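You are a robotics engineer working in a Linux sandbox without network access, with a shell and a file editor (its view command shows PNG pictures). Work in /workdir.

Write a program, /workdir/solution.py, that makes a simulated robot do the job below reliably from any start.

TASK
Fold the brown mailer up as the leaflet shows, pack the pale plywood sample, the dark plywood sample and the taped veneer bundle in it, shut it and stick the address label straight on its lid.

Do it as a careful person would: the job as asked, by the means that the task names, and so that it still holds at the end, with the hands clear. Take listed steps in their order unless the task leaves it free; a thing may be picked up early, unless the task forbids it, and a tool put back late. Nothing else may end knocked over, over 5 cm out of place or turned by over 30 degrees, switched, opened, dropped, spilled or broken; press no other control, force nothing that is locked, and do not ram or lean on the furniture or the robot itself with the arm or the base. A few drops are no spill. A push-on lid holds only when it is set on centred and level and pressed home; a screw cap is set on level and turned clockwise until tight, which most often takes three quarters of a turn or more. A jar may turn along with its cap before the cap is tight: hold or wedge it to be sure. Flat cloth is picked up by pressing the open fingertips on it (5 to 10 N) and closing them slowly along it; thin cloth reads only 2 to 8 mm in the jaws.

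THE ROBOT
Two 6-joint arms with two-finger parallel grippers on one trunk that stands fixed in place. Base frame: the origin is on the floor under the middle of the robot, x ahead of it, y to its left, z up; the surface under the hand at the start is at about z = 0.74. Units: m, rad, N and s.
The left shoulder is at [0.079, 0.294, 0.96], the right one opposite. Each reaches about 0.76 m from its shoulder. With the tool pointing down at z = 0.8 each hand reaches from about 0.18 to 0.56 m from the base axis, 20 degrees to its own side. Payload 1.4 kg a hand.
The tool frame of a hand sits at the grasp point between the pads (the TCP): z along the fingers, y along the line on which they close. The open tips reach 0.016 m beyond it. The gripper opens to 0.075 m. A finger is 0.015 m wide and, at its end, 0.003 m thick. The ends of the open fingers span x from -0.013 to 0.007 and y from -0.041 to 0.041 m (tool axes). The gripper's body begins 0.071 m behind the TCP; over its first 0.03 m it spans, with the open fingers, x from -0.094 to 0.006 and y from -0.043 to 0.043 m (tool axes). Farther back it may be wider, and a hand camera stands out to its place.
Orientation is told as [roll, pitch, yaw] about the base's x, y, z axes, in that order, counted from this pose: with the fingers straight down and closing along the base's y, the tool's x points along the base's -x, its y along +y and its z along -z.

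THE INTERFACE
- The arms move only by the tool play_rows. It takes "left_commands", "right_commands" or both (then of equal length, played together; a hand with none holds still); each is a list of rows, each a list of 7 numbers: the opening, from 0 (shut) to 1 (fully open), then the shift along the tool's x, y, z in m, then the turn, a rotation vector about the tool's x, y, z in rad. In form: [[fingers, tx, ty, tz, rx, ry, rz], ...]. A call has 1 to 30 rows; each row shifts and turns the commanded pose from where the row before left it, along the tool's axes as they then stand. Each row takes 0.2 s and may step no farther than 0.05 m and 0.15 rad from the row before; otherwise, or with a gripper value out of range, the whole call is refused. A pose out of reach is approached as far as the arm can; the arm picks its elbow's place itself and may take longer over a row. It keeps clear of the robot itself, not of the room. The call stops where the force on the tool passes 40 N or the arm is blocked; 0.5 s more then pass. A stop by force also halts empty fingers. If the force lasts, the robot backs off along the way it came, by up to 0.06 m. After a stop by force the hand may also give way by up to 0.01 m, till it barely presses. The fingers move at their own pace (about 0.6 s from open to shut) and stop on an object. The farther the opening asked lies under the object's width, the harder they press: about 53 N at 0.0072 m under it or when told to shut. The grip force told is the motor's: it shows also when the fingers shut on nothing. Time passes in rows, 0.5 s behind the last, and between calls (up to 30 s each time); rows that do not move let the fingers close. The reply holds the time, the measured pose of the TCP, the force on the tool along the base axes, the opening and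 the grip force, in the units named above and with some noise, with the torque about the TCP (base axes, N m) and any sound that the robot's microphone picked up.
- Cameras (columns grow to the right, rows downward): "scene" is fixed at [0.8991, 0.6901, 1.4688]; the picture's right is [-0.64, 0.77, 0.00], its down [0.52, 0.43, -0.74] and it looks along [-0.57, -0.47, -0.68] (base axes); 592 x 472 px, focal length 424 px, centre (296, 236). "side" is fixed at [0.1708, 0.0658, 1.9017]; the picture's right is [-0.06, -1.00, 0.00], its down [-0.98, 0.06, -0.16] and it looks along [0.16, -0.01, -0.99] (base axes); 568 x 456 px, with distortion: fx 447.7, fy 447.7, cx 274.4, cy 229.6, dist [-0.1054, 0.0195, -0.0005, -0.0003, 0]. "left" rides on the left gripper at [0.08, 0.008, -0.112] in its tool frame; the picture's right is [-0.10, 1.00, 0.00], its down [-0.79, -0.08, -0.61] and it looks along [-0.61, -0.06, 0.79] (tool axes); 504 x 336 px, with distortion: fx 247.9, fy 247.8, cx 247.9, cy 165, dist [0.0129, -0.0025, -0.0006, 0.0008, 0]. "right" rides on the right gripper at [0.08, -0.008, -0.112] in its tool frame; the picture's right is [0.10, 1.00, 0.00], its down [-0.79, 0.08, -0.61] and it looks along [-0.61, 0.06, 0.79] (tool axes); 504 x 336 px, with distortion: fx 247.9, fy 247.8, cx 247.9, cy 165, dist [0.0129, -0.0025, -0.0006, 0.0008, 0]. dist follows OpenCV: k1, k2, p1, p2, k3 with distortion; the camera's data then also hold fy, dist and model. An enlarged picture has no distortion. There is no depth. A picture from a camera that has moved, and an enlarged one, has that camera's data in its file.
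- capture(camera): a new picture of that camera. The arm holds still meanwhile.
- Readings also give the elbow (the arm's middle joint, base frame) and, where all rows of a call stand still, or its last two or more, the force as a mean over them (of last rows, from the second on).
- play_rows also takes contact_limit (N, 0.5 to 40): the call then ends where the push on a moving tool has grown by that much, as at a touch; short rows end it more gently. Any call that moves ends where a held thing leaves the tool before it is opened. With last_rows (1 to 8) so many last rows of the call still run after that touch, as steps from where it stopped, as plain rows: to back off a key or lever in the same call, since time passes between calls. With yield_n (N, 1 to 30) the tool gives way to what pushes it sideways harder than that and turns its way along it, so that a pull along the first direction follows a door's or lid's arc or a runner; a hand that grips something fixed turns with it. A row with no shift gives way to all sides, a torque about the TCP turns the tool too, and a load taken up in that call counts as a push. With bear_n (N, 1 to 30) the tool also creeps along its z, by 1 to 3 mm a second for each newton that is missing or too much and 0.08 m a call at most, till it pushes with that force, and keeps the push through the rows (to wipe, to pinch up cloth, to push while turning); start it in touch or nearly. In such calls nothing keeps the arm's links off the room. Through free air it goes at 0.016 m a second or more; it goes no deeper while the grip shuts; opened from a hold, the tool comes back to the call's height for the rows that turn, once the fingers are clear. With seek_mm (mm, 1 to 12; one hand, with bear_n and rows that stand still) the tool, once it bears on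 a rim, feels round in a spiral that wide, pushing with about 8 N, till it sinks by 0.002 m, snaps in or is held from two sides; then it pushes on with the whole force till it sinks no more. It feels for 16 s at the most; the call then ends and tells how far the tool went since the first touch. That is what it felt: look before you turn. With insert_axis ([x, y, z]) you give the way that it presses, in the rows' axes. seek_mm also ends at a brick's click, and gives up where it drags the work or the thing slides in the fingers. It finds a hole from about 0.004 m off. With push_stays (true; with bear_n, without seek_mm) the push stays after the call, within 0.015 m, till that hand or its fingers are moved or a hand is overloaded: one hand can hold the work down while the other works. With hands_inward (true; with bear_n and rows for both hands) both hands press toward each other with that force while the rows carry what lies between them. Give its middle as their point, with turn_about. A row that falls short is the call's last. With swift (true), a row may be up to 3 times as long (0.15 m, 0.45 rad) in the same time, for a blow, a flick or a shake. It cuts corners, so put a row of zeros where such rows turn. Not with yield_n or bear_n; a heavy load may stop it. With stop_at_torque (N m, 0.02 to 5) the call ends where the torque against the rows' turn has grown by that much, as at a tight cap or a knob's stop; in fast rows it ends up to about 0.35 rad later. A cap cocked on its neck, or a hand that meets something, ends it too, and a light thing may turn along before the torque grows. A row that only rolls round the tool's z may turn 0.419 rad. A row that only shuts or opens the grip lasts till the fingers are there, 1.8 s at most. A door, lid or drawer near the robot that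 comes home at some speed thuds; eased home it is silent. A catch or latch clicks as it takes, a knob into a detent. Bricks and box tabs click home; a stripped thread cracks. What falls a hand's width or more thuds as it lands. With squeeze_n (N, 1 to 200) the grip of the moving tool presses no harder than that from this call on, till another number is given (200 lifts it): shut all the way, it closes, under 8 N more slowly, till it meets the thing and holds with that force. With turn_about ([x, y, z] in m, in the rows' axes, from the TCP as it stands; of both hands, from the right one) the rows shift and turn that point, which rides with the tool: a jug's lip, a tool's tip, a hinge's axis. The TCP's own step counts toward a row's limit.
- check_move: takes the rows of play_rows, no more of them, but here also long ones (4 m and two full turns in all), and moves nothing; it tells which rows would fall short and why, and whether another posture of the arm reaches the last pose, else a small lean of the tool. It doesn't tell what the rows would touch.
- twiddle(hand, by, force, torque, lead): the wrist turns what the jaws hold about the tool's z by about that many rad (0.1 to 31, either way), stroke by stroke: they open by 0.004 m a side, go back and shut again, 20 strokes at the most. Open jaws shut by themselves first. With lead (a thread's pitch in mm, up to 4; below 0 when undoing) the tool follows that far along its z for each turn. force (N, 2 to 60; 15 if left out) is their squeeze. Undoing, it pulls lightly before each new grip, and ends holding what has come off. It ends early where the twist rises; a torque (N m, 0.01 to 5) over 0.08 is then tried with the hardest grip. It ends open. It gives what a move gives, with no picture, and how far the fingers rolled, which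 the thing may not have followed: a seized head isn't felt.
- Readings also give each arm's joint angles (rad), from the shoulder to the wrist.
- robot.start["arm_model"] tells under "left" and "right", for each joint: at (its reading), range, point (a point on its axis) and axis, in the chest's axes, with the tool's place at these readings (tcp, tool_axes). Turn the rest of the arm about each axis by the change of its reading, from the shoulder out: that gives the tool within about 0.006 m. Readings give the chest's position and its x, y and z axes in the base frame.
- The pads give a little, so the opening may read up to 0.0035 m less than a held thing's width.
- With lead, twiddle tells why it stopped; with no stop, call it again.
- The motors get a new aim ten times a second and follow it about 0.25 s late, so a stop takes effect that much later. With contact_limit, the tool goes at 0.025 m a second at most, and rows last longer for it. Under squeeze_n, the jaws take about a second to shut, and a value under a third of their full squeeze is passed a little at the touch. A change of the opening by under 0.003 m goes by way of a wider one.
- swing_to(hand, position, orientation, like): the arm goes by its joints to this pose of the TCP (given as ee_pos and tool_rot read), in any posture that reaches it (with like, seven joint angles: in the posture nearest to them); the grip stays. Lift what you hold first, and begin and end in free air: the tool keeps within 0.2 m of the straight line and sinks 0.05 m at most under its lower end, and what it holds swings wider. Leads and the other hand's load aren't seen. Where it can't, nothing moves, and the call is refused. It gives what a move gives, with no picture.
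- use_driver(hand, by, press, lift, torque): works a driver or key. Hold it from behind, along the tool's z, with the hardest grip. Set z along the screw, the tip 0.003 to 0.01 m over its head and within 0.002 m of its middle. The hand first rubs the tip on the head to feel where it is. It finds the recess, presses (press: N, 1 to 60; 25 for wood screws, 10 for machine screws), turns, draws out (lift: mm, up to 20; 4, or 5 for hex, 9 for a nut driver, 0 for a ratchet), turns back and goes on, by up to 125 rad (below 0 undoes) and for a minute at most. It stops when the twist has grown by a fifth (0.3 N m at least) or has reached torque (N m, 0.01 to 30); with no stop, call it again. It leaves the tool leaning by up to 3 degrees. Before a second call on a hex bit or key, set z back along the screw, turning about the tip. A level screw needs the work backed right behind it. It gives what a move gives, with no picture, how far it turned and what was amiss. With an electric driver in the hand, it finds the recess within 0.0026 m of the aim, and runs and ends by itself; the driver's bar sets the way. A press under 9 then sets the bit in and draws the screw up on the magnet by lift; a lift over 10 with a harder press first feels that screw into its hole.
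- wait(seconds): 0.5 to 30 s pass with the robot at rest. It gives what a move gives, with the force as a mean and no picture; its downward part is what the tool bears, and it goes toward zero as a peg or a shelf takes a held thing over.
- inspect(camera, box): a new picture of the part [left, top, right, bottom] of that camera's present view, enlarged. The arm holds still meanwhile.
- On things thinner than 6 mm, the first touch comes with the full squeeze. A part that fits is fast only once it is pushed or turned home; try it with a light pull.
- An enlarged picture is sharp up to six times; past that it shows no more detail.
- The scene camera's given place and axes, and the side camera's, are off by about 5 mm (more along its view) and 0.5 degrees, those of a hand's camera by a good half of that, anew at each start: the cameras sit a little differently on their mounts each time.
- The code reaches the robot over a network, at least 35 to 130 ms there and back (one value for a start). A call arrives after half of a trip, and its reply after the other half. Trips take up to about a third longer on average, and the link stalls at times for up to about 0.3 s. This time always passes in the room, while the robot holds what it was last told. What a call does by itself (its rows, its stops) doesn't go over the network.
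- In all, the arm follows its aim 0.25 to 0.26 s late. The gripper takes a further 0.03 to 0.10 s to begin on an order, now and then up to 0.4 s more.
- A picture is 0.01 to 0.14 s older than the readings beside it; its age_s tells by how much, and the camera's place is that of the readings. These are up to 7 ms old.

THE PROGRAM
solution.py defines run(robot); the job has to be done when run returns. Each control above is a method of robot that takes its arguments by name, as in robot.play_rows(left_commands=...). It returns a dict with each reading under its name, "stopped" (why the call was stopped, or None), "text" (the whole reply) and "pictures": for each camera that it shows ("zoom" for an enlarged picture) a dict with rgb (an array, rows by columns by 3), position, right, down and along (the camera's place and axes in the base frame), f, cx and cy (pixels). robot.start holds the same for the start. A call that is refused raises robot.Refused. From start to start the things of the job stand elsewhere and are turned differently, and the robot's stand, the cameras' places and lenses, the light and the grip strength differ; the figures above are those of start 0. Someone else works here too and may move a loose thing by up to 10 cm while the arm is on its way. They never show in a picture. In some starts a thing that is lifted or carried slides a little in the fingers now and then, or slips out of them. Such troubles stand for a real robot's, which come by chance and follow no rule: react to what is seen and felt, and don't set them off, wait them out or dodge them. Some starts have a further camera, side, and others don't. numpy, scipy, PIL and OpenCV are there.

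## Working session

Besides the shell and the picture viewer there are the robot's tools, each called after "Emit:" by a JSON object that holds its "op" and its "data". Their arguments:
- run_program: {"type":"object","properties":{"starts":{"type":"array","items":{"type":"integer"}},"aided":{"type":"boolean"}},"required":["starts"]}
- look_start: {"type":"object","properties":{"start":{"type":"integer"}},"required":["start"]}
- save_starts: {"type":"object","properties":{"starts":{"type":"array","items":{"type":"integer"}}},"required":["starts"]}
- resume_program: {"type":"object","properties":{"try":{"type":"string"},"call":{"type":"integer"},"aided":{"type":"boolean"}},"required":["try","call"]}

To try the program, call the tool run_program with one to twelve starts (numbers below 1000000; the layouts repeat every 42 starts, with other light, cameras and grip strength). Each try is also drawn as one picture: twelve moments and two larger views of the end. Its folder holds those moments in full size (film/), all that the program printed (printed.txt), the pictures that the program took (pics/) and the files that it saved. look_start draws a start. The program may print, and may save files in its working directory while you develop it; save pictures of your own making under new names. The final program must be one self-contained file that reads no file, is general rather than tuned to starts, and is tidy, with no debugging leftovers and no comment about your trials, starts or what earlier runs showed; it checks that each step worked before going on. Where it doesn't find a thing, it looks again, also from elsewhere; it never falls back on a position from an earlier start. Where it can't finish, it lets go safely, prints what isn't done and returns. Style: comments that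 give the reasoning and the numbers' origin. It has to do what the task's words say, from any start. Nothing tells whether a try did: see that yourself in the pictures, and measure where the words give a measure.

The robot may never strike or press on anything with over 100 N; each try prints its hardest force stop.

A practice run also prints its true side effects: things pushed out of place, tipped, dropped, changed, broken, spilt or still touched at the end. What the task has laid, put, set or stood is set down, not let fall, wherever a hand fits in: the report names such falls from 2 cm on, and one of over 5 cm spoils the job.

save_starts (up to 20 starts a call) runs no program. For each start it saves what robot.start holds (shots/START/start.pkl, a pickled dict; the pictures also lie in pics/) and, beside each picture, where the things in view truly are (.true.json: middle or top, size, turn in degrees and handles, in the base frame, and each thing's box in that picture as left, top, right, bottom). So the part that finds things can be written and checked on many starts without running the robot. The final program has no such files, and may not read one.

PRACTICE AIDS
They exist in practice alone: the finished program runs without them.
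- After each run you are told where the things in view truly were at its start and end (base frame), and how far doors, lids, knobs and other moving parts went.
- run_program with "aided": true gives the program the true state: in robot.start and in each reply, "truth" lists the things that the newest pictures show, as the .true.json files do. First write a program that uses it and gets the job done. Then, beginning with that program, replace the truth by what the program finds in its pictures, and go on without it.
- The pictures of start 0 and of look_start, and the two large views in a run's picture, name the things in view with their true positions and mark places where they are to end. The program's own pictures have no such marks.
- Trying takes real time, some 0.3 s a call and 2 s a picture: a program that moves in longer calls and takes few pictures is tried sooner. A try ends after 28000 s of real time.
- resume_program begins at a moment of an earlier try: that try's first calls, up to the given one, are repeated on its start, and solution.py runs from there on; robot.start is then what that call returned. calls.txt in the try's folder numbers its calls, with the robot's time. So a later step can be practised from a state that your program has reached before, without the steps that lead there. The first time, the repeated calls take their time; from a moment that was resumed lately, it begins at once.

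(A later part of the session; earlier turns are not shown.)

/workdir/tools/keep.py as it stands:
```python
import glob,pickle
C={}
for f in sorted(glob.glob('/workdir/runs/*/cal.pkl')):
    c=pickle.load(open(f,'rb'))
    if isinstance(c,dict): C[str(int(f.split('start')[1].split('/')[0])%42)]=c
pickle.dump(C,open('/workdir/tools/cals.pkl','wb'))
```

```bash
cd /workdir; cat src/x21.py; cat tools/mk.py
```

```text
LK=open('fits.pkl','wb')
def survey(b):
    """finds the blank, learns the arms' errors from it, and maps the table"""
    b.set(400,0,-90); b.joints({h:AWAY for h in NAME},75); views=[snap(b,c) for c in b.fixed]; pose,score,n=find_flat(views); b.set(*pose); log('POSE',pose,round(score,2),n)
    if score<.4: raise Short('the flat mailer was not found')
    for c,v in zip(b.fixed,views): b.fixed[c]=sight(v,pose,np.diag(1/v.spread**2),16)[0]; v.R,v.p=v.moved(b.fixed[c])
    b.blocks['far']=Block([840,0,880],0,[300,900,140])
    for h,a in b.arm.items():
        own=[]; good=0
        for q in(*LOOKS,WATCH): b.joints({h:q}); own.append(snap(b,NAME[h])); good+=learn(a,own[-1],pose)
        for spot in[(0,0),(0,180),(-140,0),(140,0),(0,-60)]:
            if good>8: break
            try: alone(b,h); gaze(b,h,b.c+b.M@[*spot,0],300)
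            except Short: continue
            own.append(snap(b,NAME[h])); good+=learn(a,own[-1],pose)
        for v in own: v.R,v.p=true_camera(h,v.q,v.play,a.cal)
        b.joints({h:AWAY}); views+=own+list(gazes(b,[(400,-430*h),(520,-330*h)],430)); b.joints({h:AWAY}); log('LEARNT',good,len(own))
    del b.blocks['far']; found=find_samples(views,footprint(b,5)); label,score=find_label(views); log('FOUND',found,label,score)
    if len(found)<3 or score<1:
        views+=gazes(b,[(x,y) for y in(520,300,-300,-520) for x in(280,560)],380); b.joints({h:AWAY for h in NAME}); found=find_samples(views,footprint(b,5)); label,score=find_label(views); log('FOUND',found,label,score)
    if len(found)<3 or score<1: raise Short('the samples and the label were not all found')
    for n,(p,_) in zip(SAMPLES,found): note(b,n,p)
    note_label(b,label); known=footprint(b,12)|np.any([k.away(GRID*[1,1,0]+k.c*Z)<(45 if n=='feeder' else 20) for n,k in b.blocks.items()],0); b.blocks['clutter']=Clutter(views,known); park(b)
def note_label(b,pose):
    c=A([*pose[:2],LABEL_Z]); b.things['label']=A(pose); b.blocks['label']=Block(c,pose[2],[45,57,10]); b.blocks['feeder']=Block([*(c+38*rot(Z,pose[2])@Y)[:2],777],pose[2],[72,71,44])
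def retreat(b):
    """after a step has gone wrong, each hand near the mailer stops pressing, lets go and draws back along its fingers"""
    for h in NAME:
        if norm(b.at(h)[:2])>300 or b.at(h)[2]>260: continue
        a=b.arm[h]; g=b.goal(h).but(p=b.at(h),F=0*Z,g=min(75,a.opening+14*(a.opening>1 or b.laid))); g.g*=not(b.label and h==RIGHT)
        for e,k in((g,dict(squeeze_n=200)),(backed(b,h,g,70),dict(v=20))):
            try: b.go({h:e},**k)
            except Short: pass
    b.held={}
    for h in in_turn(b):
        try: park(b,h)
        except Short: a=b.arm[h]; a.qm=WATCH.copy(); a.rest(); b.anchor(h)
def look(b):
    """brings the mailer's pose and angles up to date. If they don't fit the pictures, it takes wider ones, and more from above"""
    b.ang=settled(A([0,0,0,*map(b.ang.get,UNKNOWNS[3:])]),b.latched); shut=b.ang['l']>75; locked=[s+k for s in b.latched for k in LATCHED]+['rlw','llw']*int(shut)
    likely=[n for n in CREASES if abs(b.ang[n]-b.known[n])>5 and n not in locked]; guess=A([*b.c[:2],b.yaw,*map(b.ang.get,UNKNOWNS[3:])]); state=guess
    for margin,above,enough in((45,'side' not in b.fixed,.85),(220,False,2),(70,True,.78),(70,True,.75)):
        part=(b.c+outline_of(b.ang)[::4,None]@b.M.T+margin*BOTH_WAYS).reshape(-1,3); views=[snap(b,c,part) for c in(*b.fixed,'left','right')]
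        for h in NAME if above else():
            try: alone(b,h); gaze(b,h,b.c+40*Z,380); views+=[snap(b,c,part) for c in(NAME[h],'scene')]
            except Short: pass
        if above: park(b)
        for v in views: prepare(v,[k for n,k in b.blocks.items() if n in SAMPLES],b.blocks['clutter'])
        state,share=fit_mailer(views,state,likely,locked); b.set(*state[:3]); b.ang=settled(state,b.latched); record(b,views,guess,share,likely,locked)
        if share>enough: b.known=dict(b.ang); return
    raise Short('the mailer is not recognised')
def record(b,views,guess,share,likely,locked):
    o=''
    if 'brown mailer' in b.th:
        m=b.th['brown mailer']; o=f" err{A([*(b.c[:2]-A(m['centre'][:2])*1000),(b.yaw-m['yaw']+180)%360-180])} "+' '.join(f'{k}{b.ang[k]-a:+.0f}' for k,a in b.real.items() if abs(b.ang[k]-a)>4 and k not in locked)
    log('ANG',b.last['t'],f'q{share:.2f}',A([*b.c[:2],b.yaw]).round(),' '.join(f'{k}={v:.0f}' for k,v in b.ang.items() if abs(v)>2 and k not in locked),o)
    pickle.dump(dict(t=b.last['t'],views=[dict(pic={**v.pic,'rgb':cv2.imencode('.png',v.pic['rgb'])[1]},R=v.R,p=v.p,spread=v.spread,open=cv2.imencode('.png',v.open)[1]) for v in views],guess=guess,likely=likely,locked=locked,pose=(*b.c[:2],b.yaw),ang=b.ang,real=b.real,th=b.th,packed=b.packed,things=b.things,clutter=b.blocks['clutter'].gap.astype(np.float16),table=b.blocks['clutter'].table),LK); LK.flush()
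def swept(b,way,grow):
    """the cells that the mailer passes over on this way, and those within grow of where it ends"""
    return np.any([footprint(moved(b,p),22) for p in way]+[footprint(moved(b,way[-1]),grow)],0)
def lying_in(b,cells): return [n for n in SAMPLES if n not in b.packed and cells[b.blocks[n].away(GRID+(TABLE+9)*Z)==0].any()]
def spare_places(b,n,used):
    """free places on the table for sample n, on its own side and off the cells in used"""
    gap=np.minimum(cv2.distanceTransform((~used).astype(np.uint8),cv2.DIST_L2,5),cv2.distanceTransform(b.blocks['clutter'].table&~footprint(b,15),cv2.DIST_L2,5)-2)*CELL
    side=np.sign(b.things[n][1]-b.c[1]); cells=GRID[::4,::4].reshape(-1,3)+(TABLE+9)*Z; free=np.min([lookup(gap,cells)]+[k.away(cells)-22 for m,k in b.blocks.items() if m!=n],0)
    cost=np.where((free>52)&(cells[:,1]*side>0),norm((cells[:,:2]-[380,side*450])/[100,110],axis=1)**2+(np.maximum(75-free,0)/20)**2,np.inf)
    return [((*cells[i,:2],yaw),0,cost[i]) for i in np.argsort(cost)[:8] if cost[i]<8 for yaw in(0,60,120)]
def plan_step(b,op,parts):
    """the cheapest of these parts of a step: its cost, its name and the work, ready to be done"""
    works={n:op(b,n) for n in parts}; cost,n=min((next(w),n) for n,w in works.items()); return cost,n,works[n]
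def restage(b,op,parts,good,cost):
    """slides the mailer to where the arms can do a step better, after setting aside the samples in the way; False if there's no such place"""
    best=min(cost-2,30),None; began=time.process_time(); stuck={n for n in SAMPLES if n in b.blocks and grip_cost(b,n)==np.inf and next(rake(b,n))==np.inf}
    for way in routes(b):
        if time.process_time()-began>(60 if best[1] is None and cost==np.inf else 20): break
        used=swept(b,way,75); aside=lying_in(b,used)*(op is not pack) or lying_in(b,swept(b,way,22)); c=moved(b,way[-1]); c.blocks={n:k for n,k in b.blocks.items() if n not in aside}
        if(len(way)==1 and not aside)or stuck&set(aside) or not all(spare_places(b,n,used) for n in aside): continue
        there=plan_step(c,op,parts)[0]; log('  there',way[-1],aside,round(there,1))
        if there<best[0]: best=there,way,used,aside
        if there<good: break
    if best[1] is None: return False
    _,way,used,aside=best
    for n in sorted(aside,key=lambda n:-abs(b.things[n][1])): transfer(b,n,spare_places(b,n,used))
    for _ in range(3):
        park(b)
        if len(way)>1: way=slide(b,way); park(b)
        look(b)
        if len(way)<3 or np.abs(way[0]-[*b.c[:2],b.yaw]).max()>20: break
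        way[0]=*b.c[:2],b.yaw
    return True
def perform(b,op,parts,good,elsewhere):
    mishaps=0
    for moves in range(6):
        cost,n,work=plan_step(b,op,parts); log('cost',n,round(cost,1)); here=np.inf if elsewhere and not moves else cost
        if here<good or moves==5 or op is label or(mishaps>1 and cost<np.inf): break
        try:
            if not restage(b,op,parts,good,here): break
        except Short as e: log('RETRY',e); mishaps+=1; retreat(b); look(b)
    if cost==np.inf: raise Short('the arms find no way')
    next(work,None)
def posed(b,**k): c=copy.copy(b); c.ang=bent(b.ang,**k); return c
def front_wall(b,n):
    work=push(b,(front_pushes(b,g) for g in(144,140,136)),near_hinge,most=9,dwell=10); yield next(work)
    next(work,None); b.pushes+=1
def back_ear(b,n): return push(b,[flat_ear_pushes(posed(b,fw=100),n)],by_front(100),18,3,dwell=8,lift=34)
def front_ear(b,n): return push(b,[ear_pushes(posed(b,fw=87),n,136)],by_front(87),20,3,dwell=8)
def wing(b,n): return push(b,[wing_pushes(b,n)],by_front(88),16,4,dwell=12)
def tuck(b,n): return twist(b,'tf',tuck_ways(),[[{'tf':g,'l':-8},{'l':0,'tf':.6*g-3}] for g in(95,88,80)],press=3)
def pack(b,n):
    low=[np.sign(x) for x,_,z in b.packed.values() if z<10]; slots=[(30*s,3,0) for s in(1,-1) if s not in low]
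    if len(low)==len(b.packed): slots+=[(30*s,21,3) for s in low]+[(0,21,0)]*(len(low)==2)
    places=[(b.world(x,8,90),z,c) for x,z,c in slots]; cost=plan_transfer(b,n,places)[0]; awkward=cost>12 and grip_cost(b,n)>1; yield 11 if awkward else min(cost,29)
    if awkward or cost==np.inf: return transfer(b,n,spare_places(b,n,footprint(b,90)))
    b.packed[n]=transfer(b,n,places); del b.blocks[n]
def shut(b,n):
    """the shut mailer can't be slid any more, so it has to stand well for the label too"""
    c=posed(b,l=90,tf=90); work=close(b); cost=plan_label(c)[0]; yield cost if cost==np.inf else max(next(work),cost/2)
    next(work,None)
def label(b,n):
    yield 0
    stick(b)
def under(**least): return lambda b:[n for n in least if b.ang[n]<least[n]]
STEPS=[('crease the front wall',under(fw=14),lambda b,n:raise_by_ear(b,n,10),6),
       ('raise the front wall',lambda b:['fw']*(b.ang['fw']<(79 if b.pushes<2 else 66)),front_wall,12),
       ('fold the back ears',under(rbe=68,lbe=68),back_ear,5.5),
       ('raise the back wall',lambda b:['rbe','lbe']*(b.ang['bw']<36),lambda b,n:erect(b,n),13),
       ('fold the front ears',under(rfe=66,lfe=66),front_ear,6),
       ('raise the sides',under(row=15,low=15),lambda b,n:raise_flap(b,n[0]),5),
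       ('roll the sides in',lambda b:[n+'ow' for n in'rl' if n not in b.latched],lambda b,n:roll(b,n[0]),6.5),
       ('pack the samples',lambda b:[n for n in SAMPLES if n not in b.packed],pack,12),
       ('fold the wings',lambda b:under(rlw=91,llw=91)(b)*(b.ang['l']<50),wing,8),
       ('fold the tuck flap',under(tf=38),tuck,9),
       ('shut the lid',lambda b:['l']*int(b.ang['bw']+b.ang['l']<170),shut,7),
       ('stick the label',lambda b:['label']*(b.askew is None),label,99)]
def run(robot):
    b=Rig(robot); tries={}; failed=None
    try: survey(b); look(b)
    except Short as e: return log('FAIL',e)
    while time.process_time()<900:
        name,parts,op,good=next(((name,todo(b),op,good) for name,todo,op,good in STEPS if todo(b)),[None]*4); key=name,len(parts or'')
        if name is None or tries.get(key)==6: break
        tries[key]=tries.get(key,0)+1; log('STEP',name,b.last['t'])
        try: perform(b,op,parts,good,failed==key or tries[key]in(3,5)); failed=None; park(b)
        except Short as e: log('RETRY',e); failed=key if isinstance(e,Blocked) else None; retreat(b)
        try: look(b)
        except Short as e: return log('FAIL',e)
    log('FAIL' if name else'END',name,list(tries.values()),round(time.process_time()))
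# mk.py EXP [RUN CALL]: builds solution.py from lib.py + geo.py + ops.py + EXP; with RUN CALL embeds the commanded state at that call
import sys,pickle,glob,base64
exec(open("/workdir/tools/keep.py").read())
pre='CMD=None\nCALS=%r\n'%({k:{h:c.tolist() for h,c in v.items()} for k,v in pickle.load(open('/workdir/tools/cals.pkl','rb')).items()},)
if len(sys.argv)>2:
    d=sorted(glob.glob(f'/workdir/runs/{sys.argv[2]}*'))[0]; n=int(sys.argv[3])
    t=float([l for l in open(d+'/calls.txt') if l.split()[0]==str(n)][0].split()[1])
    f=open(d+'/rec.pkl','rb'); best=None
    try:
        while 1:
            r=pickle.load(f)
            if r[2]['t']<=t+0.06: best=r
    except EOFError: pass
    print('resume after',best[0],best[2]['t']); pre+='import pickle,base64\nCMD=pickle.loads(base64.b64decode(%r))\n'%base64.b64encode(pickle.dumps(best[1]))
open('/workdir/solution.py','w').write(''.join(open(f'/workdir/src/{n}.py').read() for n in('lib','geo','vis','plan','see','fit','ops','end',sys.argv[1])))
```

```bash
cd /workdir; export OMP_NUM_THREADS=1; python3 tools/mk.py x21; cp solution.py src/built_x21.py; cat tools/sweep.sh; cat tools/brief.sh; rm -rf /tmp/sweep; nohup tools/sweep.sh 1 25 26 29 20 12 15 27 30 31 38 40 36 34 13 14 16 17 18 19 21 22 23 24 28 32 33 35 37 39 41 >/dev/null 2>&1 &
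```

```text
#!/bin/bash
# mock of many layouts in the background: sweep.sh JOBS layouts...
export OMP_NUM_THREADS=1 SOL=/tmp/sweep_sol.py SHOW=FAIL,RETRY,END; cp /workdir/solution.py $SOL; J=$1; shift; mkdir -p /tmp/sweep
printf "%s\n" "$@" | xargs -P $J -I{} sh -c 'nice -n 19 python3 /workdir/tools/mock.py {} > /tmp/sweep/{}.txt 2>&1'
#!/bin/bash
# brief.sh RUN: one line per step
for d in /workdir/runs/$1_start${2:-*}; do echo "== $(basename $d)"; grep -E "^(STEP|ANG|RETRY|FAIL|END|LEARNT|cost|plan (haul|carry|rake)|transfer|   !!)" $d/log.txt | python3 -c "
import sys,re
old={}; o=''; pp=None
for l in sys.stdin:
    l=l.rstrip()
    if l.startswith('STEP'): print(o,end=' | ' if len(o)<45 else '\n'); o=l.split()[-2][:5].upper()+':'
    elif l.startswith('ANG'):
        l,_,err=l.partition(' err'); a={k:int(v) for k,v in re.findall(r'(\w+)=(-?\d+)',l)}; p=[int(x) for x in l[l.index('[')+1:l.index(']')].replace('.',' ').split()]; d={k:a.get(k,0) for k in {*a,*old} if abs(a.get(k,0)-old.get(k,0))>6 and(k in a or abs(old[k])<60)}; old.update(d); q=float(l.split()[2][1:])
        if not pp or max(abs(x-y) for x,y in zip(p,pp))>5: o+=' '+str(p).replace(' ','')
        pp=p; o+=' '+' '.join(f'{k}{v}' for k,v in sorted(d.items()))+f' q{q}'*(q<.85)
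    elif l.startswith('cost'): o+=' '+l.split()[1][:3]+'='+l.split()[2].split('.')[0]
    elif l.startswith('LEARNT'): o+=' cal'+'/'.join(l.split()[1:])
    elif l.startswith('plan'): o+=' '+l.split()[1]
    elif l.startswith('transfer'): o+=' T'+l.split()[1][0]
    elif l.startswith('   !!'): o+=' !'+('slip' if 'left the tool' in l else 'FORCE' if 'force on' in l else 'reach' if 'out of reach' in l else 'click' if 'click' in l else 'thud' if 'thud' in l else l[5:60])
    else: o+=' '+l[:70]
print(o)"; done
```

Emit:
{"op": "run_program", "data": {"starts": [336,337,338,339,340,341,342,343,344,345,346,347], "aided": true}}

```text
start 336: the program ran to its end; ended at 1349 s after 728 calls; force stops 0; side effects: none; picture: runs/072_start336/film.png
truly, at the start (base frame, m): brown mailer middle [0.357, -0.001, 0.741], turned -69.0 degrees; pale plywood sample middle [0.334, 0.464, 0.749], turned 77.0 degrees; brown mailer inside top [0.361, 0.001, 0.743], turned -69.0 degrees; dark plywood sample middle [0.476, 0.329, 0.749], turned -155.0 degrees; taped veneer bundle middle [0.26, -0.249, 0.749], turned -9.0 degrees; address label middle [0.382, -0.344, 0.815], turned -123.0 degrees; brown mailer front wall middle [0.271, -0.034, 0.741], turned to 0.0 degrees (shut 90.0, open 0.0); brown mailer right front ear middle [0.317, -0.152, 0.741], turned to -0.0 degrees (shut 90.0, open 0.0); brown mailer left wall top middle [0.297, 0.158, 0.741], turned to 0.0 degrees (shut 90.0, open 0.0); brown mailer left outer wall middle [0.31, 0.125, 0.741], turned to 0.0 degrees (shut 90.0, open 0.0); brown mailer left inner wall middle [0.285, 0.19, 0.741], turned to 0.0 degrees (shut 90.0, open 0.0); brown mailer right outer wall middle [0.405, -0.127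, 0.741], turned to 0.0 degrees (shut 90.0, open 0.0); brown mailer left front ear middle [0.226, 0.086, 0.741], turned to -0.0 degrees (shut 90.0, open 0.0); brown mailer left back ear middle [0.398, 0.151, 0.741], turned to 0.0 degrees (shut 90.0, open 0.0); brown mailer right wall top middle [0.417, -0.16, 0.741], turned to 0.0 degrees (shut 90.0, open 0.0); brown mailer right inner wall middle [0.43, -0.192, 0.741], turned to 0.0 degrees (shut 90.0, open 0.0)
truly, at the end (base frame, m): brown mailer middle [0.426, 0.044, 0.741], turned -74.0 degrees; pale plywood sample middle [0.42, 0.075, 0.752], turned 15.0 degrees; brown mailer inside top [0.43, 0.045, 0.743], turned -74.0 degrees; dark plywood sample middle [0.44, 0.02, 0.752], turned -164.0 degrees; taped veneer bundle middle [0.428, 0.043, 0.77], turned -163.0 degrees; address label middle [0.439, 0.029, 0.804], turned -75.0 degrees; brown mailer left wall top middle [0.398, 0.14, 0.805], turned to 79.5 degrees (shut 90.0, open 0.0); brown mailer left front ear middle [0.365, 0.13, 0.773], turned to 89.5 degrees (shut 90.0, open 0.0); label feeder middle [0.414, -0.364, 0.777], turned -123.0 degrees; brown mailer left outer wall middle [0.397, 0.143, 0.773], turned to 89.6 degrees (shut 90.0, open 0.0); brown mailer left inner wall middle [0.399, 0.136, 0.775], turned to 99.7 degrees (shut 90.0, open 0.0); brown mailer left lid wing middle [0.409, 0.131, 0.779], turned to 97.8 degrees (shut 90.0, open 0.0); brown mailer left back ear middle [0.434, 0.15, 0.774], turned to 89.5 degrees (shut 90.0, open 0.0); brown mailer lid middle [0.433, 0.046, 0.802], turned to 97.5 degrees (shut 90.0, open 0.0); brown mailer right wall top middle [0.453, -0.053, 0.805], turned to 80.9 degrees (shut 90.0, open 0.0); brown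 mailer right front ear middle [0.419, -0.062, 0.773], turned to 89.5 degrees (shut 90.0, open 0.0)
truly, parts that move: brown mailer front wall turns from 90 (shut) to 0 (open) degrees: 0 at the start, 0 to 143.4 on the way, 88 at the end; brown mailer right front ear turns from 90 (shut) to 0 (open) degrees: -0 at the start, -7.9 to 142.9 on the way, 89.5 at the end; brown mailer left wall top turns from 90 (shut) to 0 (open) degrees: 0 at the start, -0.2 to 88.1 on the way, 79.5 at the end; brown mailer left outer wall turns from 90 (shut) to 0 (open) degrees: 0 at the start, -1.7 to 90.4 on the way, 89.6 at the end; brown mailer left inner wall turns from 90 (shut) to 0 (open) degrees: 0 at the start, -0.2 to 105 on the way, 99.7 at the end; brown mailer right outer wall turns from 90 (shut) to 0 (open) degrees: 0 at the start, -0.6 to 90.4 on the way, 89.6 at the end; brown mailer left front ear turns from 90 (shut) to 0 (open) degrees: -0 at the start, -19.7 to 144.6 on the way, 89.5 at the end; brown mailer left back ear turns from 90 (shut) to 0 (open) degrees: 0 at the start, 0 to 141.8 on the way, 89.5 at the end

start 337: the program ran to its end; ended at 1333 s after 730 calls; force stops 0; side effects: none; picture: runs/072_start337/film.png
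truly, at the start (base frame, m): brown mailer middle [0.419, 0.118, 0.741], turned 160.0 degrees; pale plywood sample middle [0.266, 0.405, 0.749], turned 127.0 degrees; brown mailer inside top [0.418, 0.115, 0.743], turned 160.0 degrees; dark plywood sample middle [0.612, 0.439, 0.749], turned -114.0 degrees; taped veneer bundle middle [0.43, -0.29, 0.749], turned 15.0 degrees; address label middle [0.573, -0.235, 0.815], turned -53.0 degrees; brown mailer lid middle [0.355, -0.055, 0.741], turned to -0.0 degrees (shut 90.0, open 0.0); brown mailer tuck flap middle [0.325, -0.137, 0.741], turned to -0.0 degrees (shut 90.0, open 0.0); brown mailer right lid wing middle [0.247, -0.015, 0.741], turned to 0.0 degrees (shut 90.0, open 0.0); brown mailer back wall middle [0.387, 0.031, 0.741], turned to -0.0 degrees (shut 90.0, open 0.0); brown mailer right outer wall middle [0.293, 0.165, 0.741], turned to 0.0 degrees (shut 90.0, open 0.0); brown mailer right wall top middle [0.26, 0.177, 0.741], turned to 0.0 degrees (shut 90.0, open 0.0); brown mailer left lid wing middle [0.463, -0.096, 0.741], turned to 0.0 degrees (shut 90.0, open 0.0); brown mailer right inner wall middle [0.228, 0.189, 0.741], turned to 0.0 degrees (shut 90.0, open 0.0); brown mailer right front ear middle [0.332, 0.249, 0.741], turned to -0.0 degrees (shut 90.0, open 0.0); brown mailer right back ear middle [0.268, 0.077, 0.741], turned to 0.0 degrees (shut 90.0, open 0.0)
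truly, at the end (base frame, m): brown mailer middle [0.421, 0.078, 0.741], turned -97.0 degrees; pale plywood sample middle [0.426, 0.106, 0.752], turned 173.0 degrees; brown mailer inside top [0.425, 0.077, 0.743], turned -97.0 degrees; dark plywood sample middle [0.428, 0.076, 0.77], turned 173.0 degrees; taped veneer bundle middle [0.42, 0.047, 0.752], turned -8.0 degrees; address label middle [0.419, 0.059, 0.803], turned -97.0 degrees; brown mailer left wall top middle [0.433, 0.177, 0.805], turned to 81.2 degrees (shut 90.0, open 0.0); brown mailer left front ear middle [0.398, 0.181, 0.773], turned to 89.5 degrees (shut 90.0, open 0.0); brown mailer left outer wall middle [0.433, 0.18, 0.773], turned to 89.6 degrees (shut 90.0, open 0.0); brown mailer left inner wall middle [0.432, 0.173, 0.775], turned to 98.1 degrees (shut 90.0, open 0.0); brown mailer left lid wing middle [0.439, 0.163, 0.779], turned to 102.8 degrees (shut 90.0, open 0.0); brown mailer front wall middle [0.359, 0.085, 0.773], turned to 88.2 degrees (shut 90.0, open 0.0); brown mailer tuck flap middle [0.367, 0.084, 0.772], turned to 80.3 degrees (shut 90.0, open 0.0); brown mailer lid middle [0.429, 0.077, 0.802], turned to 98.5 degrees (shut 90.0, open 0.0); brown mailer left back ear middle [0.47, 0.173, 0.775], turned to 89.7 degrees (shut 90.0, open 0.0); brown mailer right wall top middle [0.41, -0.022, 0.805], turned to 78.9 degrees (shut 90.0, open 0.0)
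truly, parts that move: brown mailer lid turns from 90 (shut) to 0 (open) degrees: -0 at the start, -6.4 to 98.5 on the way, 98.5 at the end; brown mailer tuck flap turns from 90 (shut) to 0 (open) degrees: -0 at the start, -0.1 to 115.2 on the way, 80.3 at the end; brown mailer right lid wing turns from 90 (shut) to 0 (open) degrees: 0 at the start, 0 to 168.5 on the way, 100.7 at the end; brown mailer back wall turns from 90 (shut) to 0 (open) degrees: -0 at the start, -0.2 to 89.1 on the way, 83.7 at the end; brown mailer right outer wall turns from 90 (shut) to 0 (open) degrees: 0 at the start, -0.3 to 90.4 on the way, 89.6 at the end; brown mailer right wall top turns from 90 (shut) to 0 (open) degrees: 0 at the start, -1 to 87.9 on the way, 78.9 at the end; brown mailer left lid wing turns from 90 (shut) to 0 (open) degrees: 0 at the start, 0 to 171.9 on the way, 102.8 at the end; brown mailer right inner wall turns from 90 (shut) to 0 (open) degrees: 0 at the start, -0.9 to 108.6 on the way, 100.3 at the end

start 338: the program ran to its end; ended at 1468 s after 795 calls; force stops 6, the hardest at 40 N; side effects: none; picture: runs/072_start338/film.png
truly, at the start (base frame, m): brown mailer middle [0.379, 0.147, 0.741], turned -125.0 degrees; pale plywood sample middle [0.293, 0.505, 0.749], turned -111.0 degrees; brown mailer inside top [0.382, 0.145, 0.743], turned -125.0 degrees; dark plywood sample middle [0.538, 0.403, 0.749], turned -56.0 degrees; taped veneer bundle middle [0.368, -0.26, 0.749], turned -161.0 degrees; address label middle [0.535, -0.213, 0.815], turned -81.0 degrees; brown mailer front wall middle [0.302, 0.2, 0.741], turned to 0.0 degrees (shut 90.0, open 0.0); brown mailer left front ear middle [0.376, 0.304,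 0.741], turned to -0.0 degrees (shut 90.0, open 0.0); brown mailer left outer wall middle [0.456, 0.258, 0.741], turned to 0.0 degrees (shut 90.0, open 0.0); brown mailer right front ear middle [0.231, 0.095, 0.741], turned to -0.0 degrees (shut 90.0, open 0.0); brown mailer left wall top middle [0.475, 0.287, 0.741], turned to 0.0 degrees (shut 90.0, open 0.0); brown mailer left inner wall middle [0.495, 0.315, 0.741], turned to 0.0 degrees (shut 90.0, open 0.0); brown mailer right outer wall middle [0.302, 0.036, 0.741], turned to 0.0 degrees (shut 90.0, open 0.0); brown mailer back wall middle [0.455, 0.094, 0.741], turned to -0.0 degrees (shut 90.0, open 0.0); brown mailer left back ear middle [0.527, 0.199, 0.741], turned to 0.0 degrees (shut 90.0, open 0.0); brown mailer right wall top middle [0.282, 0.007, 0.741], turned to 0.0 degrees (shut 90.0, open 0.0)
truly, at the end (base frame, m): brown mailer middle [0.411, 0.103, 0.741], turned -98.0 degrees; pale plywood sample middle [0.417, 0.135, 0.752], turned 169.0 degrees; brown mailer inside top [0.415, 0.102, 0.743], turned -98.0 degrees; dark plywood sample middle [0.415, 0.103, 0.77], turned -8.0 degrees; taped veneer bundle middle [0.41, 0.07, 0.752], turned 174.0 degrees; address label middle [0.535, -0.213, 0.815], turned -81.0 degrees; brown mailer left wall top middle [0.425, 0.202, 0.805], turned to 86.5 degrees (shut 90.0, open 0.0); brown mailer left front ear middle [0.39, 0.207, 0.773], turned to 89.5 degrees (shut 90.0, open 0.0); brown mailer left outer wall middle [0.425, 0.205, 0.773], turned to 89.5 degrees (shut 90.0, open 0.0); brown mailer left inner wall middle [0.424, 0.198, 0.774], turned to 92.8 degrees (shut 90.0, open 0.0); brown mailer left lid wing middle [0.429, 0.189, 0.779], turned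 to 100.7 degrees (shut 90.0, open 0.0); brown mailer front wall middle [0.349, 0.111, 0.773], turned to 87.7 degrees (shut 90.0, open 0.0); brown mailer tuck flap middle [0.356, 0.11, 0.772], turned to 82.5 degrees (shut 90.0, open 0.0); brown mailer lid middle [0.418, 0.102, 0.802], turned to 96.5 degrees (shut 90.0, open 0.0); brown mailer right wall top middle [0.398, 0.003, 0.805], turned to 80.7 degrees (shut 90.0, open 0.0); brown mailer back wall middle [0.475, 0.094, 0.773], turned to 85.7 degrees (shut 90.0, open 0.0)
truly, parts that move: brown mailer front wall turns from 90 (shut) to 0 (open) degrees: 0 at the start, 0 to 142.9 on the way, 87.7 at the end; brown mailer left front ear turns from 90 (shut) to 0 (open) degrees: -0 at the start, -18.4 to 145.6 on the way, 89.5 at the end; brown mailer left outer wall turns from 90 (shut) to 0 (open) degrees: 0 at the start, -0.1 to 90.4 on the way, 89.5 at the end; brown mailer right front ear turns from 90 (shut) to 0 (open) degrees: -0 at the start, -18.4 to 146.3 on the way, 89.5 at the end; brown mailer left wall top turns from 90 (shut) to 0 (open) degrees: 0 at the start, 0 to 89.4 on the way, 86.5 at the end; brown mailer left inner wall turns from 90 (shut) to 0 (open) degrees: 0 at the start, 0 to 110.3 on the way, 92.8 at the end; brown mailer right outer wall turns from 90 (shut) to 0 (open) degrees: 0 at the start, -0.1 to 90.4 on the way, 89.6 at the end; brown mailer back wall turns from 90 (shut) to 0 (open) degrees: -0 at the start, -0.1 to 90.3 on the way, 85.7 at the end

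start 339: the program ran to its end; ended at 1268 s after 708 calls; force stops 0; side effects: none; picture: runs/072_start339/film.png
truly, at the start (base frame, m): brown mailer middle [0.421, 0.058, 0.741], turned -110.0 degrees; pale plywood sample middle [0.432, 0.393, 0.749], turned 18.0 degrees; brown mailer inside top [0.425, 0.057, 0.743], turned -110.0 degrees; dark plywood sample middle [0.627, 0.249, 0.749], turned -138.0 degrees; taped veneer bundle middle [0.456, -0.226, 0.749], turned -31.0 degrees; address label middle [0.426, -0.408, 0.815], turned -64.0 degrees; brown mailer right inner wall middle [0.352, -0.134, 0.741], turned to 0.0 degrees (shut 90.0, open 0.0); brown mailer right wall top middle [0.364, -0.102, 0.741], turned to 0.0 degrees (shut 90.0, open 0.0); brown mailer right outer wall middle [0.376, -0.069, 0.741], turned to 0.0 degrees (shut 90.0, open 0.0); brown mailer right back ear middle [0.464, -0.092, 0.741], turned to 0.0 degrees (shut 90.0, open 0.0); brown mailer right front ear middle [0.292, -0.031, 0.741], turned to -0.0 degrees (shut 90.0, open 0.0); brown mailer front wall middle [0.333, 0.089, 0.741], turned to 0.0 degrees (shut 90.0, open 0.0); brown mailer left front ear middle [0.377, 0.209, 0.741], turned to -0.0 degrees (shut 90.0, open 0.0); brown mailer right lid wing middle [0.557, -0.113, 0.741], turned to 0.0 degrees (shut 90.0, open 0.0); label feeder middle [0.46, -0.391, 0.777], turned -64.0 degrees; brown mailer left outer wall middle [0.466, 0.186, 0.741], turned to 0.0 degrees (shut 90.0, open 0.0)
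truly, at the end (base frame, m): brown mailer middle [0.431, 0.076, 0.741], turned -76.0 degrees; pale plywood sample middle [0.421, 0.106, 0.752], turned 14.0 degrees; brown mailer inside top [0.434, 0.077, 0.743], turned -76.0 degrees; dark plywood sample middle [0.433, 0.078, 0.77], turned -165.0 degrees; taped veneer bundle middle [0.434, 0.048, 0.752], turned 14.0 degrees; address label middle [0.443, 0.061, 0.804], turned -76.0 degrees; brown mailer left wall top middle [0.406, 0.173, 0.805], turned to 82.0 degrees (shut 90.0, open 0.0); brown mailer left front ear middle [0.372, 0.165, 0.773], turned to 89.5 degrees (shut 90.0, open 0.0); brown mailer left outer wall middle [0.405, 0.177, 0.773], turned to 89.6 degrees (shut 90.0, open 0.0); brown mailer left inner wall middle [0.407, 0.17, 0.774], turned to 97.3 degrees (shut 90.0, open 0.0); brown mailer left lid wing middle [0.416, 0.164, 0.779], turned to 97.9 degrees (shut 90.0, open 0.0); brown mailer left back ear middle [0.442, 0.183, 0.774], turned to 89.5 degrees (shut 90.0, open 0.0); brown mailer lid middle [0.438, 0.078, 0.802], turned to 98.1 degrees (shut 90.0, open 0.0); label feeder middle [0.46, -0.391, 0.777], turned -64.0 degrees; brown mailer front wall middle [0.37, 0.061, 0.773], turned to 87.9 degrees (shut 90.0, open 0.0); brown mailer tuck flap middle [0.377, 0.063, 0.772], turned to 80.6 degrees (shut 90.0, open 0.0)
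truly, parts that move: brown mailer right inner wall turns from 90 (shut) to 0 (open) degrees: 0 at the start, -0.8 to 111.2 on the way, 93.6 at the end; brown mailer right wall top turns from 90 (shut) to 0 (open) degrees: 0 at the start, -0.9 to 90.4 on the way, 85.7 at the end; brown mailer right outer wall turns from 90 (shut) to 0 (open) degrees: 0 at the start, 0 to 90.4 on the way, 89.5 at the end; brown mailer right back ear turns from 90 (shut) to 0 (open) degrees: 0 at the start, -0.5 to 141.7 on the way, 89.5 at the end; brown mailer right front ear turns from 90 (shut) to 0 (open) degrees: -0 at the start, -19.6 to 143.2 on the way, 89.5 at the end; brown mailer front wall turns from 90 (shut) to 0 (open) degrees: 0 at the start, 0 to 143.4 on the way, 87.9 at the end; brown mailer left front ear turns from 90 (shut) to 0 (open) degrees: -0 at the start, -19.6 to 144.6 on the way, 89.5 at the end; brown mailer right lid wing turns from 90 (shut) to 0 (open) degrees: 0 at the start, 0 to 170.7 on the way, 102.1 at the end

start 340: the program ran to its end; ended at 1382 s after 784 calls; force stops 0; side effects: none; picture: runs/072_start340/film.png
truly, at the start (base frame, m): brown mailer middle [0.322, 0.089, 0.741], turned -105.0 degrees; pale plywood sample middle [0.249, 0.47, 0.749], turned -109.0 degrees; brown mailer inside top [0.326, 0.088, 0.743], turned -105.0 degrees; dark plywood sample middle [0.434, 0.461, 0.749], turned 38.0 degrees; taped veneer bundle middle [0.294, -0.247, 0.749], turned 131.0 degrees; address label middle [0.515, -0.251, 0.815], turned -56.0 degrees; brown mailer left front ear middle [0.267, 0.236, 0.741], turned to -0.0 degrees (shut 90.0, open 0.0); brown mailer left wall top middle [0.367, 0.253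, 0.741], turned to 0.0 degrees (shut 90.0, open 0.0); brown mailer left outer wall middle [0.357, 0.22, 0.741], turned to 0.0 degrees (shut 90.0, open 0.0); brown mailer left inner wall middle [0.376, 0.286, 0.741], turned to 0.0 degrees (shut 90.0, open 0.0); brown mailer front wall middle [0.232, 0.114, 0.741], turned to 0.0 degrees (shut 90.0, open 0.0); brown mailer left back ear middle [0.444, 0.188, 0.741], turned to 0.0 degrees (shut 90.0, open 0.0); label feeder middle [0.547, -0.23, 0.777], turned -56.0 degrees; brown mailer back wall middle [0.412, 0.065, 0.741], turned to -0.0 degrees (shut 90.0, open 0.0); brown mailer right inner wall middle [0.268, -0.108, 0.741], turned to 0.0 degrees (shut 90.0, open 0.0); brown mailer left lid wing middle [0.531, 0.152, 0.741], turned to 0.0 degrees (shut 90.0, open 0.0)
truly, at the end (base frame, m): brown mailer middle [0.431, 0.105, 0.741], turned -102.0 degrees; brown mailer inside top [0.434, 0.104, 0.743], turned -102.0 degrees; dark plywood sample middle [0.44, 0.137, 0.752], turned -12.0 degrees; taped veneer bundle middle [0.426, 0.073, 0.752], turned 168.0 degrees; address label middle [0.429, 0.091, 0.803], turned -102.0 degrees; brown mailer left wall top middle [0.452, 0.203, 0.805], turned to 86.5 degrees (shut 90.0, open 0.0); brown mailer left front ear middle [0.418, 0.21, 0.773], turned to 89.5 degrees (shut 90.0, open 0.0); brown mailer front wall middle [0.37, 0.119, 0.773], turned to 88.3 degrees (shut 90.0, open 0.0); brown mailer tuck flap middle [0.377, 0.117, 0.772], turned to 80.7 degrees (shut 90.0, open 0.0); brown mailer left inner wall middle [0.451, 0.199, 0.774], turned to 92.8 degrees (shut 90.0, open 0.0); brown mailer left outer wall middle [0.453, 0.206, 0.773], turned to 89.5 degrees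 (shut 90.0, open 0.0); brown mailer left lid wing middle [0.458, 0.19, 0.779], turned to 97.7 degrees (shut 90.0, open 0.0); brown mailer lid middle [0.438, 0.103, 0.802], turned to 98.1 degrees (shut 90.0, open 0.0); brown mailer left back ear middle [0.489, 0.195, 0.774], turned to 89.6 degrees (shut 90.0, open 0.0); brown mailer right wall top middle [0.409, 0.007, 0.805], turned to 80.0 degrees (shut 90.0, open 0.0); label feeder middle [0.547, -0.23, 0.777], turned -56.0 degrees
truly, parts that move: brown mailer left front ear turns from 90 (shut) to 0 (open) degrees: -0 at the start, -17.6 to 145.5 on the way, 89.5 at the end; brown mailer left wall top turns from 90 (shut) to 0 (open) degrees: 0 at the start, 0 to 98.2 on the way, 86.5 at the end; brown mailer left outer wall turns from 90 (shut) to 0 (open) degrees: 0 at the start, -0.5 to 90.4 on the way, 89.5 at the end; brown mailer left inner wall turns from 90 (shut) to 0 (open) degrees: 0 at the start, 0 to 110.2 on the way, 92.8 at the end; brown mailer front wall turns from 90 (shut) to 0 (open) degrees: 0 at the start, 0 to 142.7 on the way, 88.3 at the end; brown mailer left back ear turns from 90 (shut) to 0 (open) degrees: 0 at the start, 0 to 149.5 on the way, 89.6 at the end; brown mailer back wall turns from 90 (shut) to 0 (open) degrees: -0 at the start, -0.1 to 89.1 on the way, 84.1 at the end; brown mailer right inner wall turns from 90 (shut) to 0 (open) degrees: 0 at the start, -0.7 to 110.7 on the way, 99.2 at the end

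start 341: the program ran to its end; ended at 1452 s after 803 calls; force stops 0; side effects: none; picture: runs/072_start341/film.png
truly, at the start (base frame, m): brown mailer middle [0.513, 0.09, 0.741], turned 146.0 degrees; pale plywood sample middle [0.33, 0.344, 0.749], turned 159.0 degrees; brown mailer inside top [0.511, 0.086, 0.743], turned 146.0 degrees; dark plywood sample middle [0.494, 0.38, 0.749], turned 36.0 degrees; taped veneer bundle middle [0.368, -0.365, 0.749], turned -10.0 degrees; address label middle [0.641, -0.166, 0.815], turned -98.0 degrees; brown mailer right inner wall middle [0.345, 0.205, 0.741], turned to 0.0 degrees (shut 90.0, open 0.0); brown mailer right wall top middle [0.373, 0.185, 0.741], turned to 0.0 degrees (shut 90.0, open 0.0); brown mailer right outer wall middle [0.402, 0.166, 0.741], turned to 0.0 degrees (shut 90.0, open 0.0); brown mailer right back ear middle [0.356, 0.086, 0.741], turned to 0.0 degrees (shut 90.0, open 0.0); brown mailer right front ear middle [0.46, 0.237, 0.741], turned to -0.0 degrees (shut 90.0, open 0.0); brown mailer right lid wing middle [0.313, 0.002, 0.741], turned to 0.0 degrees (shut 90.0, open 0.0); brown mailer back wall middle [0.461, 0.013, 0.741], turned to -0.0 degrees (shut 90.0, open 0.0); brown mailer front wall middle [0.566, 0.166, 0.741], turned to 0.0 degrees (shut 90.0, open 0.0); brown mailer lid middle [0.409, -0.063, 0.741], turned to -0.0 degrees (shut 90.0, open 0.0); brown mailer tuck flap middle [0.36, -0.135, 0.741], turned to -0.0 degrees (shut 90.0, open 0.0)
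truly, at the end (base frame, m): brown mailer middle [0.413, 0.022, 0.741], turned -105.0 degrees; pale plywood sample middle [0.411, 0.02, 0.77], turned 165.0 degrees; brown mailer inside top [0.416, 0.021, 0.743], turned -105.0 degrees; dark plywood sample middle [0.419, 0.05, 0.752], turned -16.0 degrees; taped veneer bundle middle [0.403, -0.009, 0.752], turned -17.0 degrees; address label middle [0.415, 0.0, 0.804], turned -105.0 degrees; brown mailer right wall top middle [0.387, -0.075, 0.805], turned to 80.8 degrees (shut 90.0, open 0.0); brown mailer left wall top middle [0.438, 0.119, 0.805], turned to 84.3 degrees (shut 90.0, open 0.0); brown mailer left front ear middle [0.404, 0.128, 0.773], turned to 89.5 degrees (shut 90.0, open 0.0); brown mailer right front ear middle [0.353, -0.066, 0.773], turned to 89.5 degrees (shut 90.0, open 0.0); brown mailer right outer wall middle [0.386, -0.078, 0.773], turned to 89.6 degrees (shut 90.0, open 0.0); brown mailer right inner wall middle [0.388, -0.071, 0.775], turned to 98.5 degrees (shut 90.0, open 0.0); brown mailer left outer wall middle [0.439, 0.122, 0.773], turned to 89.6 degrees (shut 90.0, open 0.0); brown mailer left inner wall middle [0.437, 0.115, 0.774], turned to 95.0 degrees (shut 90.0, open 0.0); brown mailer right lid wing middle [0.397, -0.063, 0.779], turned to 102.9 degrees (shut 90.0, open 0.0); brown mailer left lid wing middle [0.441, 0.104, 0.779], turned to 103.0 degrees (shut 90.0, open 0.0)
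truly, parts that move: brown mailer right inner wall turns from 90 (shut) to 0 (open) degrees: 0 at the start, 0 to 104.4 on the way, 98.5 at the end; brown mailer right wall top turns from 90 (shut) to 0 (open) degrees: 0 at the start, 0 to 98.2 on the way, 80.8 at the end; brown mailer right outer wall turns from 90 (shut) to 0 (open) degrees: 0 at the start, -1.3 to 90.4 on the way, 89.6 at the end; brown mailer right back ear turns from 90 (shut) to 0 (open) degrees: 0 at the start, -0.1 to 151 on the way, 89.5 at the end; brown mailer right front ear turns from 90 (shut) to 0 (open) degrees: -0 at the start, -27.9 to 147.7 on the way, 89.5 at the end; brown mailer right lid wing turns from 90 (shut) to 0 (open) degrees: 0 at the start, 0 to 172 on the way, 102.9 at the end; brown mailer back wall turns from 90 (shut) to 0 (open) degrees: -0 at the start, -0.6 to 89.2 on the way, 85.3 at the end; brown mailer front wall turns from 90 (shut) to 0 (open) degrees: 0 at the start, 0 to 147 on the way, 88.2 at the end

start 342: the program ran to its end; ended at 1199 s after 657 calls; force stops 0; side effects: none; picture: runs/072_start342/film.png
truly, at the start (base frame, m): brown mailer middle [0.47, 0.152, 0.741], turned -179.0 degrees; pale plywood sample middle [0.347, 0.494, 0.749], turned 139.0 degrees; brown mailer inside top [0.47, 0.148, 0.743], turned -179.0 degrees; dark plywood sample middle [0.55, 0.467, 0.749], turned -157.0 degrees; taped veneer bundle middle [0.325, -0.322, 0.749], turned 160.0 degrees; address label middle [0.508, -0.25, 0.815], turned -90.0 degrees; brown mailer right front ear middle [0.341, 0.241, 0.741], turned to -0.0 degrees (shut 90.0, open 0.0); brown mailer right outer wall middle [0.335, 0.149, 0.741], turned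 to 0.0 degrees (shut 90.0, open 0.0); brown mailer right wall top middle [0.3, 0.149, 0.741], turned to 0.0 degrees (shut 90.0, open 0.0); brown mailer right inner wall middle [0.266, 0.148, 0.741], turned to 0.0 degrees (shut 90.0, open 0.0); brown mailer front wall middle [0.468, 0.245, 0.741], turned to 0.0 degrees (shut 90.0, open 0.0); brown mailer right back ear middle [0.344, 0.058, 0.741], turned to 0.0 degrees (shut 90.0, open 0.0); brown mailer back wall middle [0.472, 0.059, 0.741], turned to -0.0 degrees (shut 90.0, open 0.0); label feeder middle [0.546, -0.25, 0.777], turned -90.0 degrees; brown mailer right lid wing middle [0.358, -0.036, 0.741], turned to 0.0 degrees (shut 90.0, open 0.0); brown mailer left front ear middle [0.596, 0.246, 0.741], turned to -0.0 degrees (shut 90.0, open 0.0)
truly, at the end (base frame, m): brown mailer middle [0.416, 0.096, 0.741], turned -103.0 degrees; pale plywood sample middle [0.347, 0.494, 0.749], turned 139.0 degrees; brown mailer inside top [0.42, 0.095, 0.743], turned -103.0 degrees; dark plywood sample middle [0.55, 0.467, 0.749], turned -157.0 degrees; taped veneer bundle middle [0.325, -0.322, 0.749], turned 160.0 degrees; address label middle [0.508, -0.25, 0.815], turned -90.0 degrees; brown mailer left wall top middle [0.438, 0.193, 0.805], turned to 81.0 degrees (shut 90.0, open 0.0); brown mailer left front ear middle [0.403, 0.201, 0.773], turned to 89.5 degrees (shut 90.0, open 0.0); brown mailer left lid wing middle [0.514, 0.192, 0.865], turned to 0.3 degrees (shut 90.0, open 0.0); brown mailer tuck flap middle [0.499, 0.077, 0.951], turned to -0.0 degrees (shut 90.0, open 0.0); brown mailer front wall middle [0.354, 0.11, 0.773], turned to 86.7 degrees (shut 90.0, open 0.0); brown mailer left inner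 wall middle [0.437, 0.19, 0.775], turned to 98.2 degrees (shut 90.0, open 0.0); brown mailer left outer wall middle [0.439, 0.197, 0.773], turned to 89.6 degrees (shut 90.0, open 0.0); brown mailer lid middle [0.489, 0.079, 0.864], turned to -0.3 degrees (shut 90.0, open 0.0); brown mailer left back ear middle [0.474, 0.185, 0.774], turned to 89.5 degrees (shut 90.0, open 0.0); brown mailer right wall top middle [0.384, -0.044, 0.794], turned to 28.1 degrees (shut 90.0, open 0.0)
truly, parts that move: brown mailer right front ear turns from 90 (shut) to 0 (open) degrees: -0 at the start, -18.3 to 144.6 on the way, 85.6 at the end; brown mailer right outer wall turns from 90 (shut) to 0 (open) degrees: 0 at the start, -0.2 to 90.4 on the way, 57.6 at the end; brown mailer right wall top turns from 90 (shut) to 0 (open) degrees: 0 at the start, -0.9 to 86.7 on the way, 28.1 at the end; brown mailer right inner wall turns from 90 (shut) to 0 (open) degrees: 0 at the start, -0.8 to 119.2 on the way, 71.5 at the end; brown mailer front wall turns from 90 (shut) to 0 (open) degrees: 0 at the start, 0 to 142.9 on the way, 86.7 at the end; brown mailer right back ear turns from 90 (shut) to 0 (open) degrees: 0 at the start, 0 to 146.8 on the way, 104.1 at the end; brown mailer back wall turns from 90 (shut) to 0 (open) degrees: -0 at the start, -0.2 to 89.1 on the way, 83.8 at the end; brown mailer right lid wing turns from 90 (shut) to 0 (open) degrees: 0 at the start, 0 to 0.4 on the way, 0.2 at the end

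start 343: the program ran to its end; ended at 1262 s after 705 calls; force stops 0; side effects: none; picture: runs/072_start343/film.png
truly, at the start (base frame, m): brown mailer middle [0.424, 0.028, 0.741], turned -119.0 degrees; pale plywood sample middle [0.392, 0.307, 0.749], turned -126.0 degrees; brown mailer inside top [0.427, 0.026, 0.743], turned -119.0 degrees; dark plywood sample middle [0.581, 0.372, 0.749], turned -15.0 degrees; taped veneer bundle middle [0.296, -0.358, 0.749], turned 31.0 degrees; address label middle [0.477, -0.392, 0.815], turned -64.0 degrees; brown mailer left front ear middle [0.406, 0.183, 0.741], turned to -0.0 degrees (shut 90.0, open 0.0); brown mailer front wall middle [0.343, 0.073, 0.741], turned to 0.0 degrees (shut 90.0, open 0.0); brown mailer right front ear middle [0.281, -0.039, 0.741], turned to -0.0 degrees (shut 90.0, open 0.0); brown mailer right wall top middle [0.34, -0.121, 0.741], turned to 0.0 degrees (shut 90.0, open 0.0); brown mailer left outer wall middle [0.49, 0.145, 0.741], turned to 0.0 degrees (shut 90.0, open 0.0); brown mailer right inner wall middle [0.324, -0.151, 0.741], turned to 0.0 degrees (shut 90.0, open 0.0); brown mailer right outer wall middle [0.357, -0.09, 0.741], turned to 0.0 degrees (shut 90.0, open 0.0); brown mailer left wall top middle [0.507, 0.176, 0.741], turned to 0.0 degrees (shut 90.0, open 0.0); brown mailer left inner wall middle [0.523, 0.206, 0.741], turned to 0.0 degrees (shut 90.0, open 0.0); brown mailer right back ear middle [0.441, -0.128, 0.741], turned to 0.0 degrees (shut 90.0, open 0.0)
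truly, at the end (base frame, m): brown mailer middle [0.415, -0.011, 0.741], turned -73.0 degrees; pale plywood sample middle [0.426, -0.04, 0.752], turned -163.0 degrees; brown mailer inside top [0.419, -0.009, 0.743], turned -73.0 degrees; dark plywood sample middle [0.424, -0.006, 0.77], turned 17.0 degrees; taped veneer bundle middle [0.411, 0.019, 0.752], turned -164.0 degrees; address label middle [0.429, -0.027, 0.804], turned -74.0 degrees; brown mailer left wall top middle [0.386, 0.085, 0.805], turned to 81.0 degrees (shut 90.0, open 0.0); brown mailer right wall top middle [0.444, -0.107, 0.805], turned to 79.1 degrees (shut 90.0, open 0.0); brown mailer left front ear middle [0.353, 0.075, 0.773], turned to 89.5 degrees (shut 90.0, open 0.0); brown mailer right front ear middle [0.41, -0.117, 0.773], turned to 89.5 degrees (shut 90.0, open 0.0); brown mailer left outer wall middle [0.385, 0.089, 0.773], turned to 89.6 degrees (shut 90.0, open 0.0); brown mailer left inner wall middle [0.387, 0.082, 0.775], turned to 98.2 degrees (shut 90.0, open 0.0); brown mailer left lid wing middle [0.398, 0.075, 0.779], turned to 102.8 degrees (shut 90.0, open 0.0); brown mailer left back ear middle [0.422, 0.096, 0.775], turned to 89.9 degrees (shut 90.0, open 0.0); brown mailer right outer wall middle [0.445, -0.11, 0.773], turned to 89.6 degrees (shut 90.0, open 0.0); brown mailer right inner wall middle [0.443, -0.103, 0.775], turned to 100.1 degrees (shut 90.0, open 0.0)
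truly, parts that move: brown mailer left front ear turns from 90 (shut) to 0 (open) degrees: -0 at the start, -21.8 to 140.7 on the way, 89.5 at the end; brown mailer front wall turns from 90 (shut) to 0 (open) degrees: 0 at the start, 0 to 144.2 on the way, 88.1 at the end; brown mailer right front ear turns from 90 (shut) to 0 (open) degrees: -0 at the start, -21.8 to 139.5 on the way, 89.5 at the end; brown mailer right wall top turns from 90 (shut) to 0 (open) degrees: 0 at the start, -0.3 to 87.8 on the way, 79.1 at the end; brown mailer left outer wall turns from 90 (shut) to 0 (open) degrees: 0 at the start, 0 to 90.4 on the way, 89.6 at the end; brown mailer right inner wall turns from 90 (shut) to 0 (open) degrees: 0 at the start, -0.2 to 109.3 on the way, 100.1 at the end; brown mailer right outer wall turns from 90 (shut) to 0 (open) degrees: 0 at the start, -0.3 to 90.4 on the way, 89.6 at the end; brown mailer left wall top turns from 90 (shut) to 0 (open) degrees: 0 at the start, -0.1 to 97.7 on the way, 81 at the end

start 344: the program ran to its end; ended at 1203 s after 671 calls; force stops 0; side effects: none; picture: runs/072_start344/film.png
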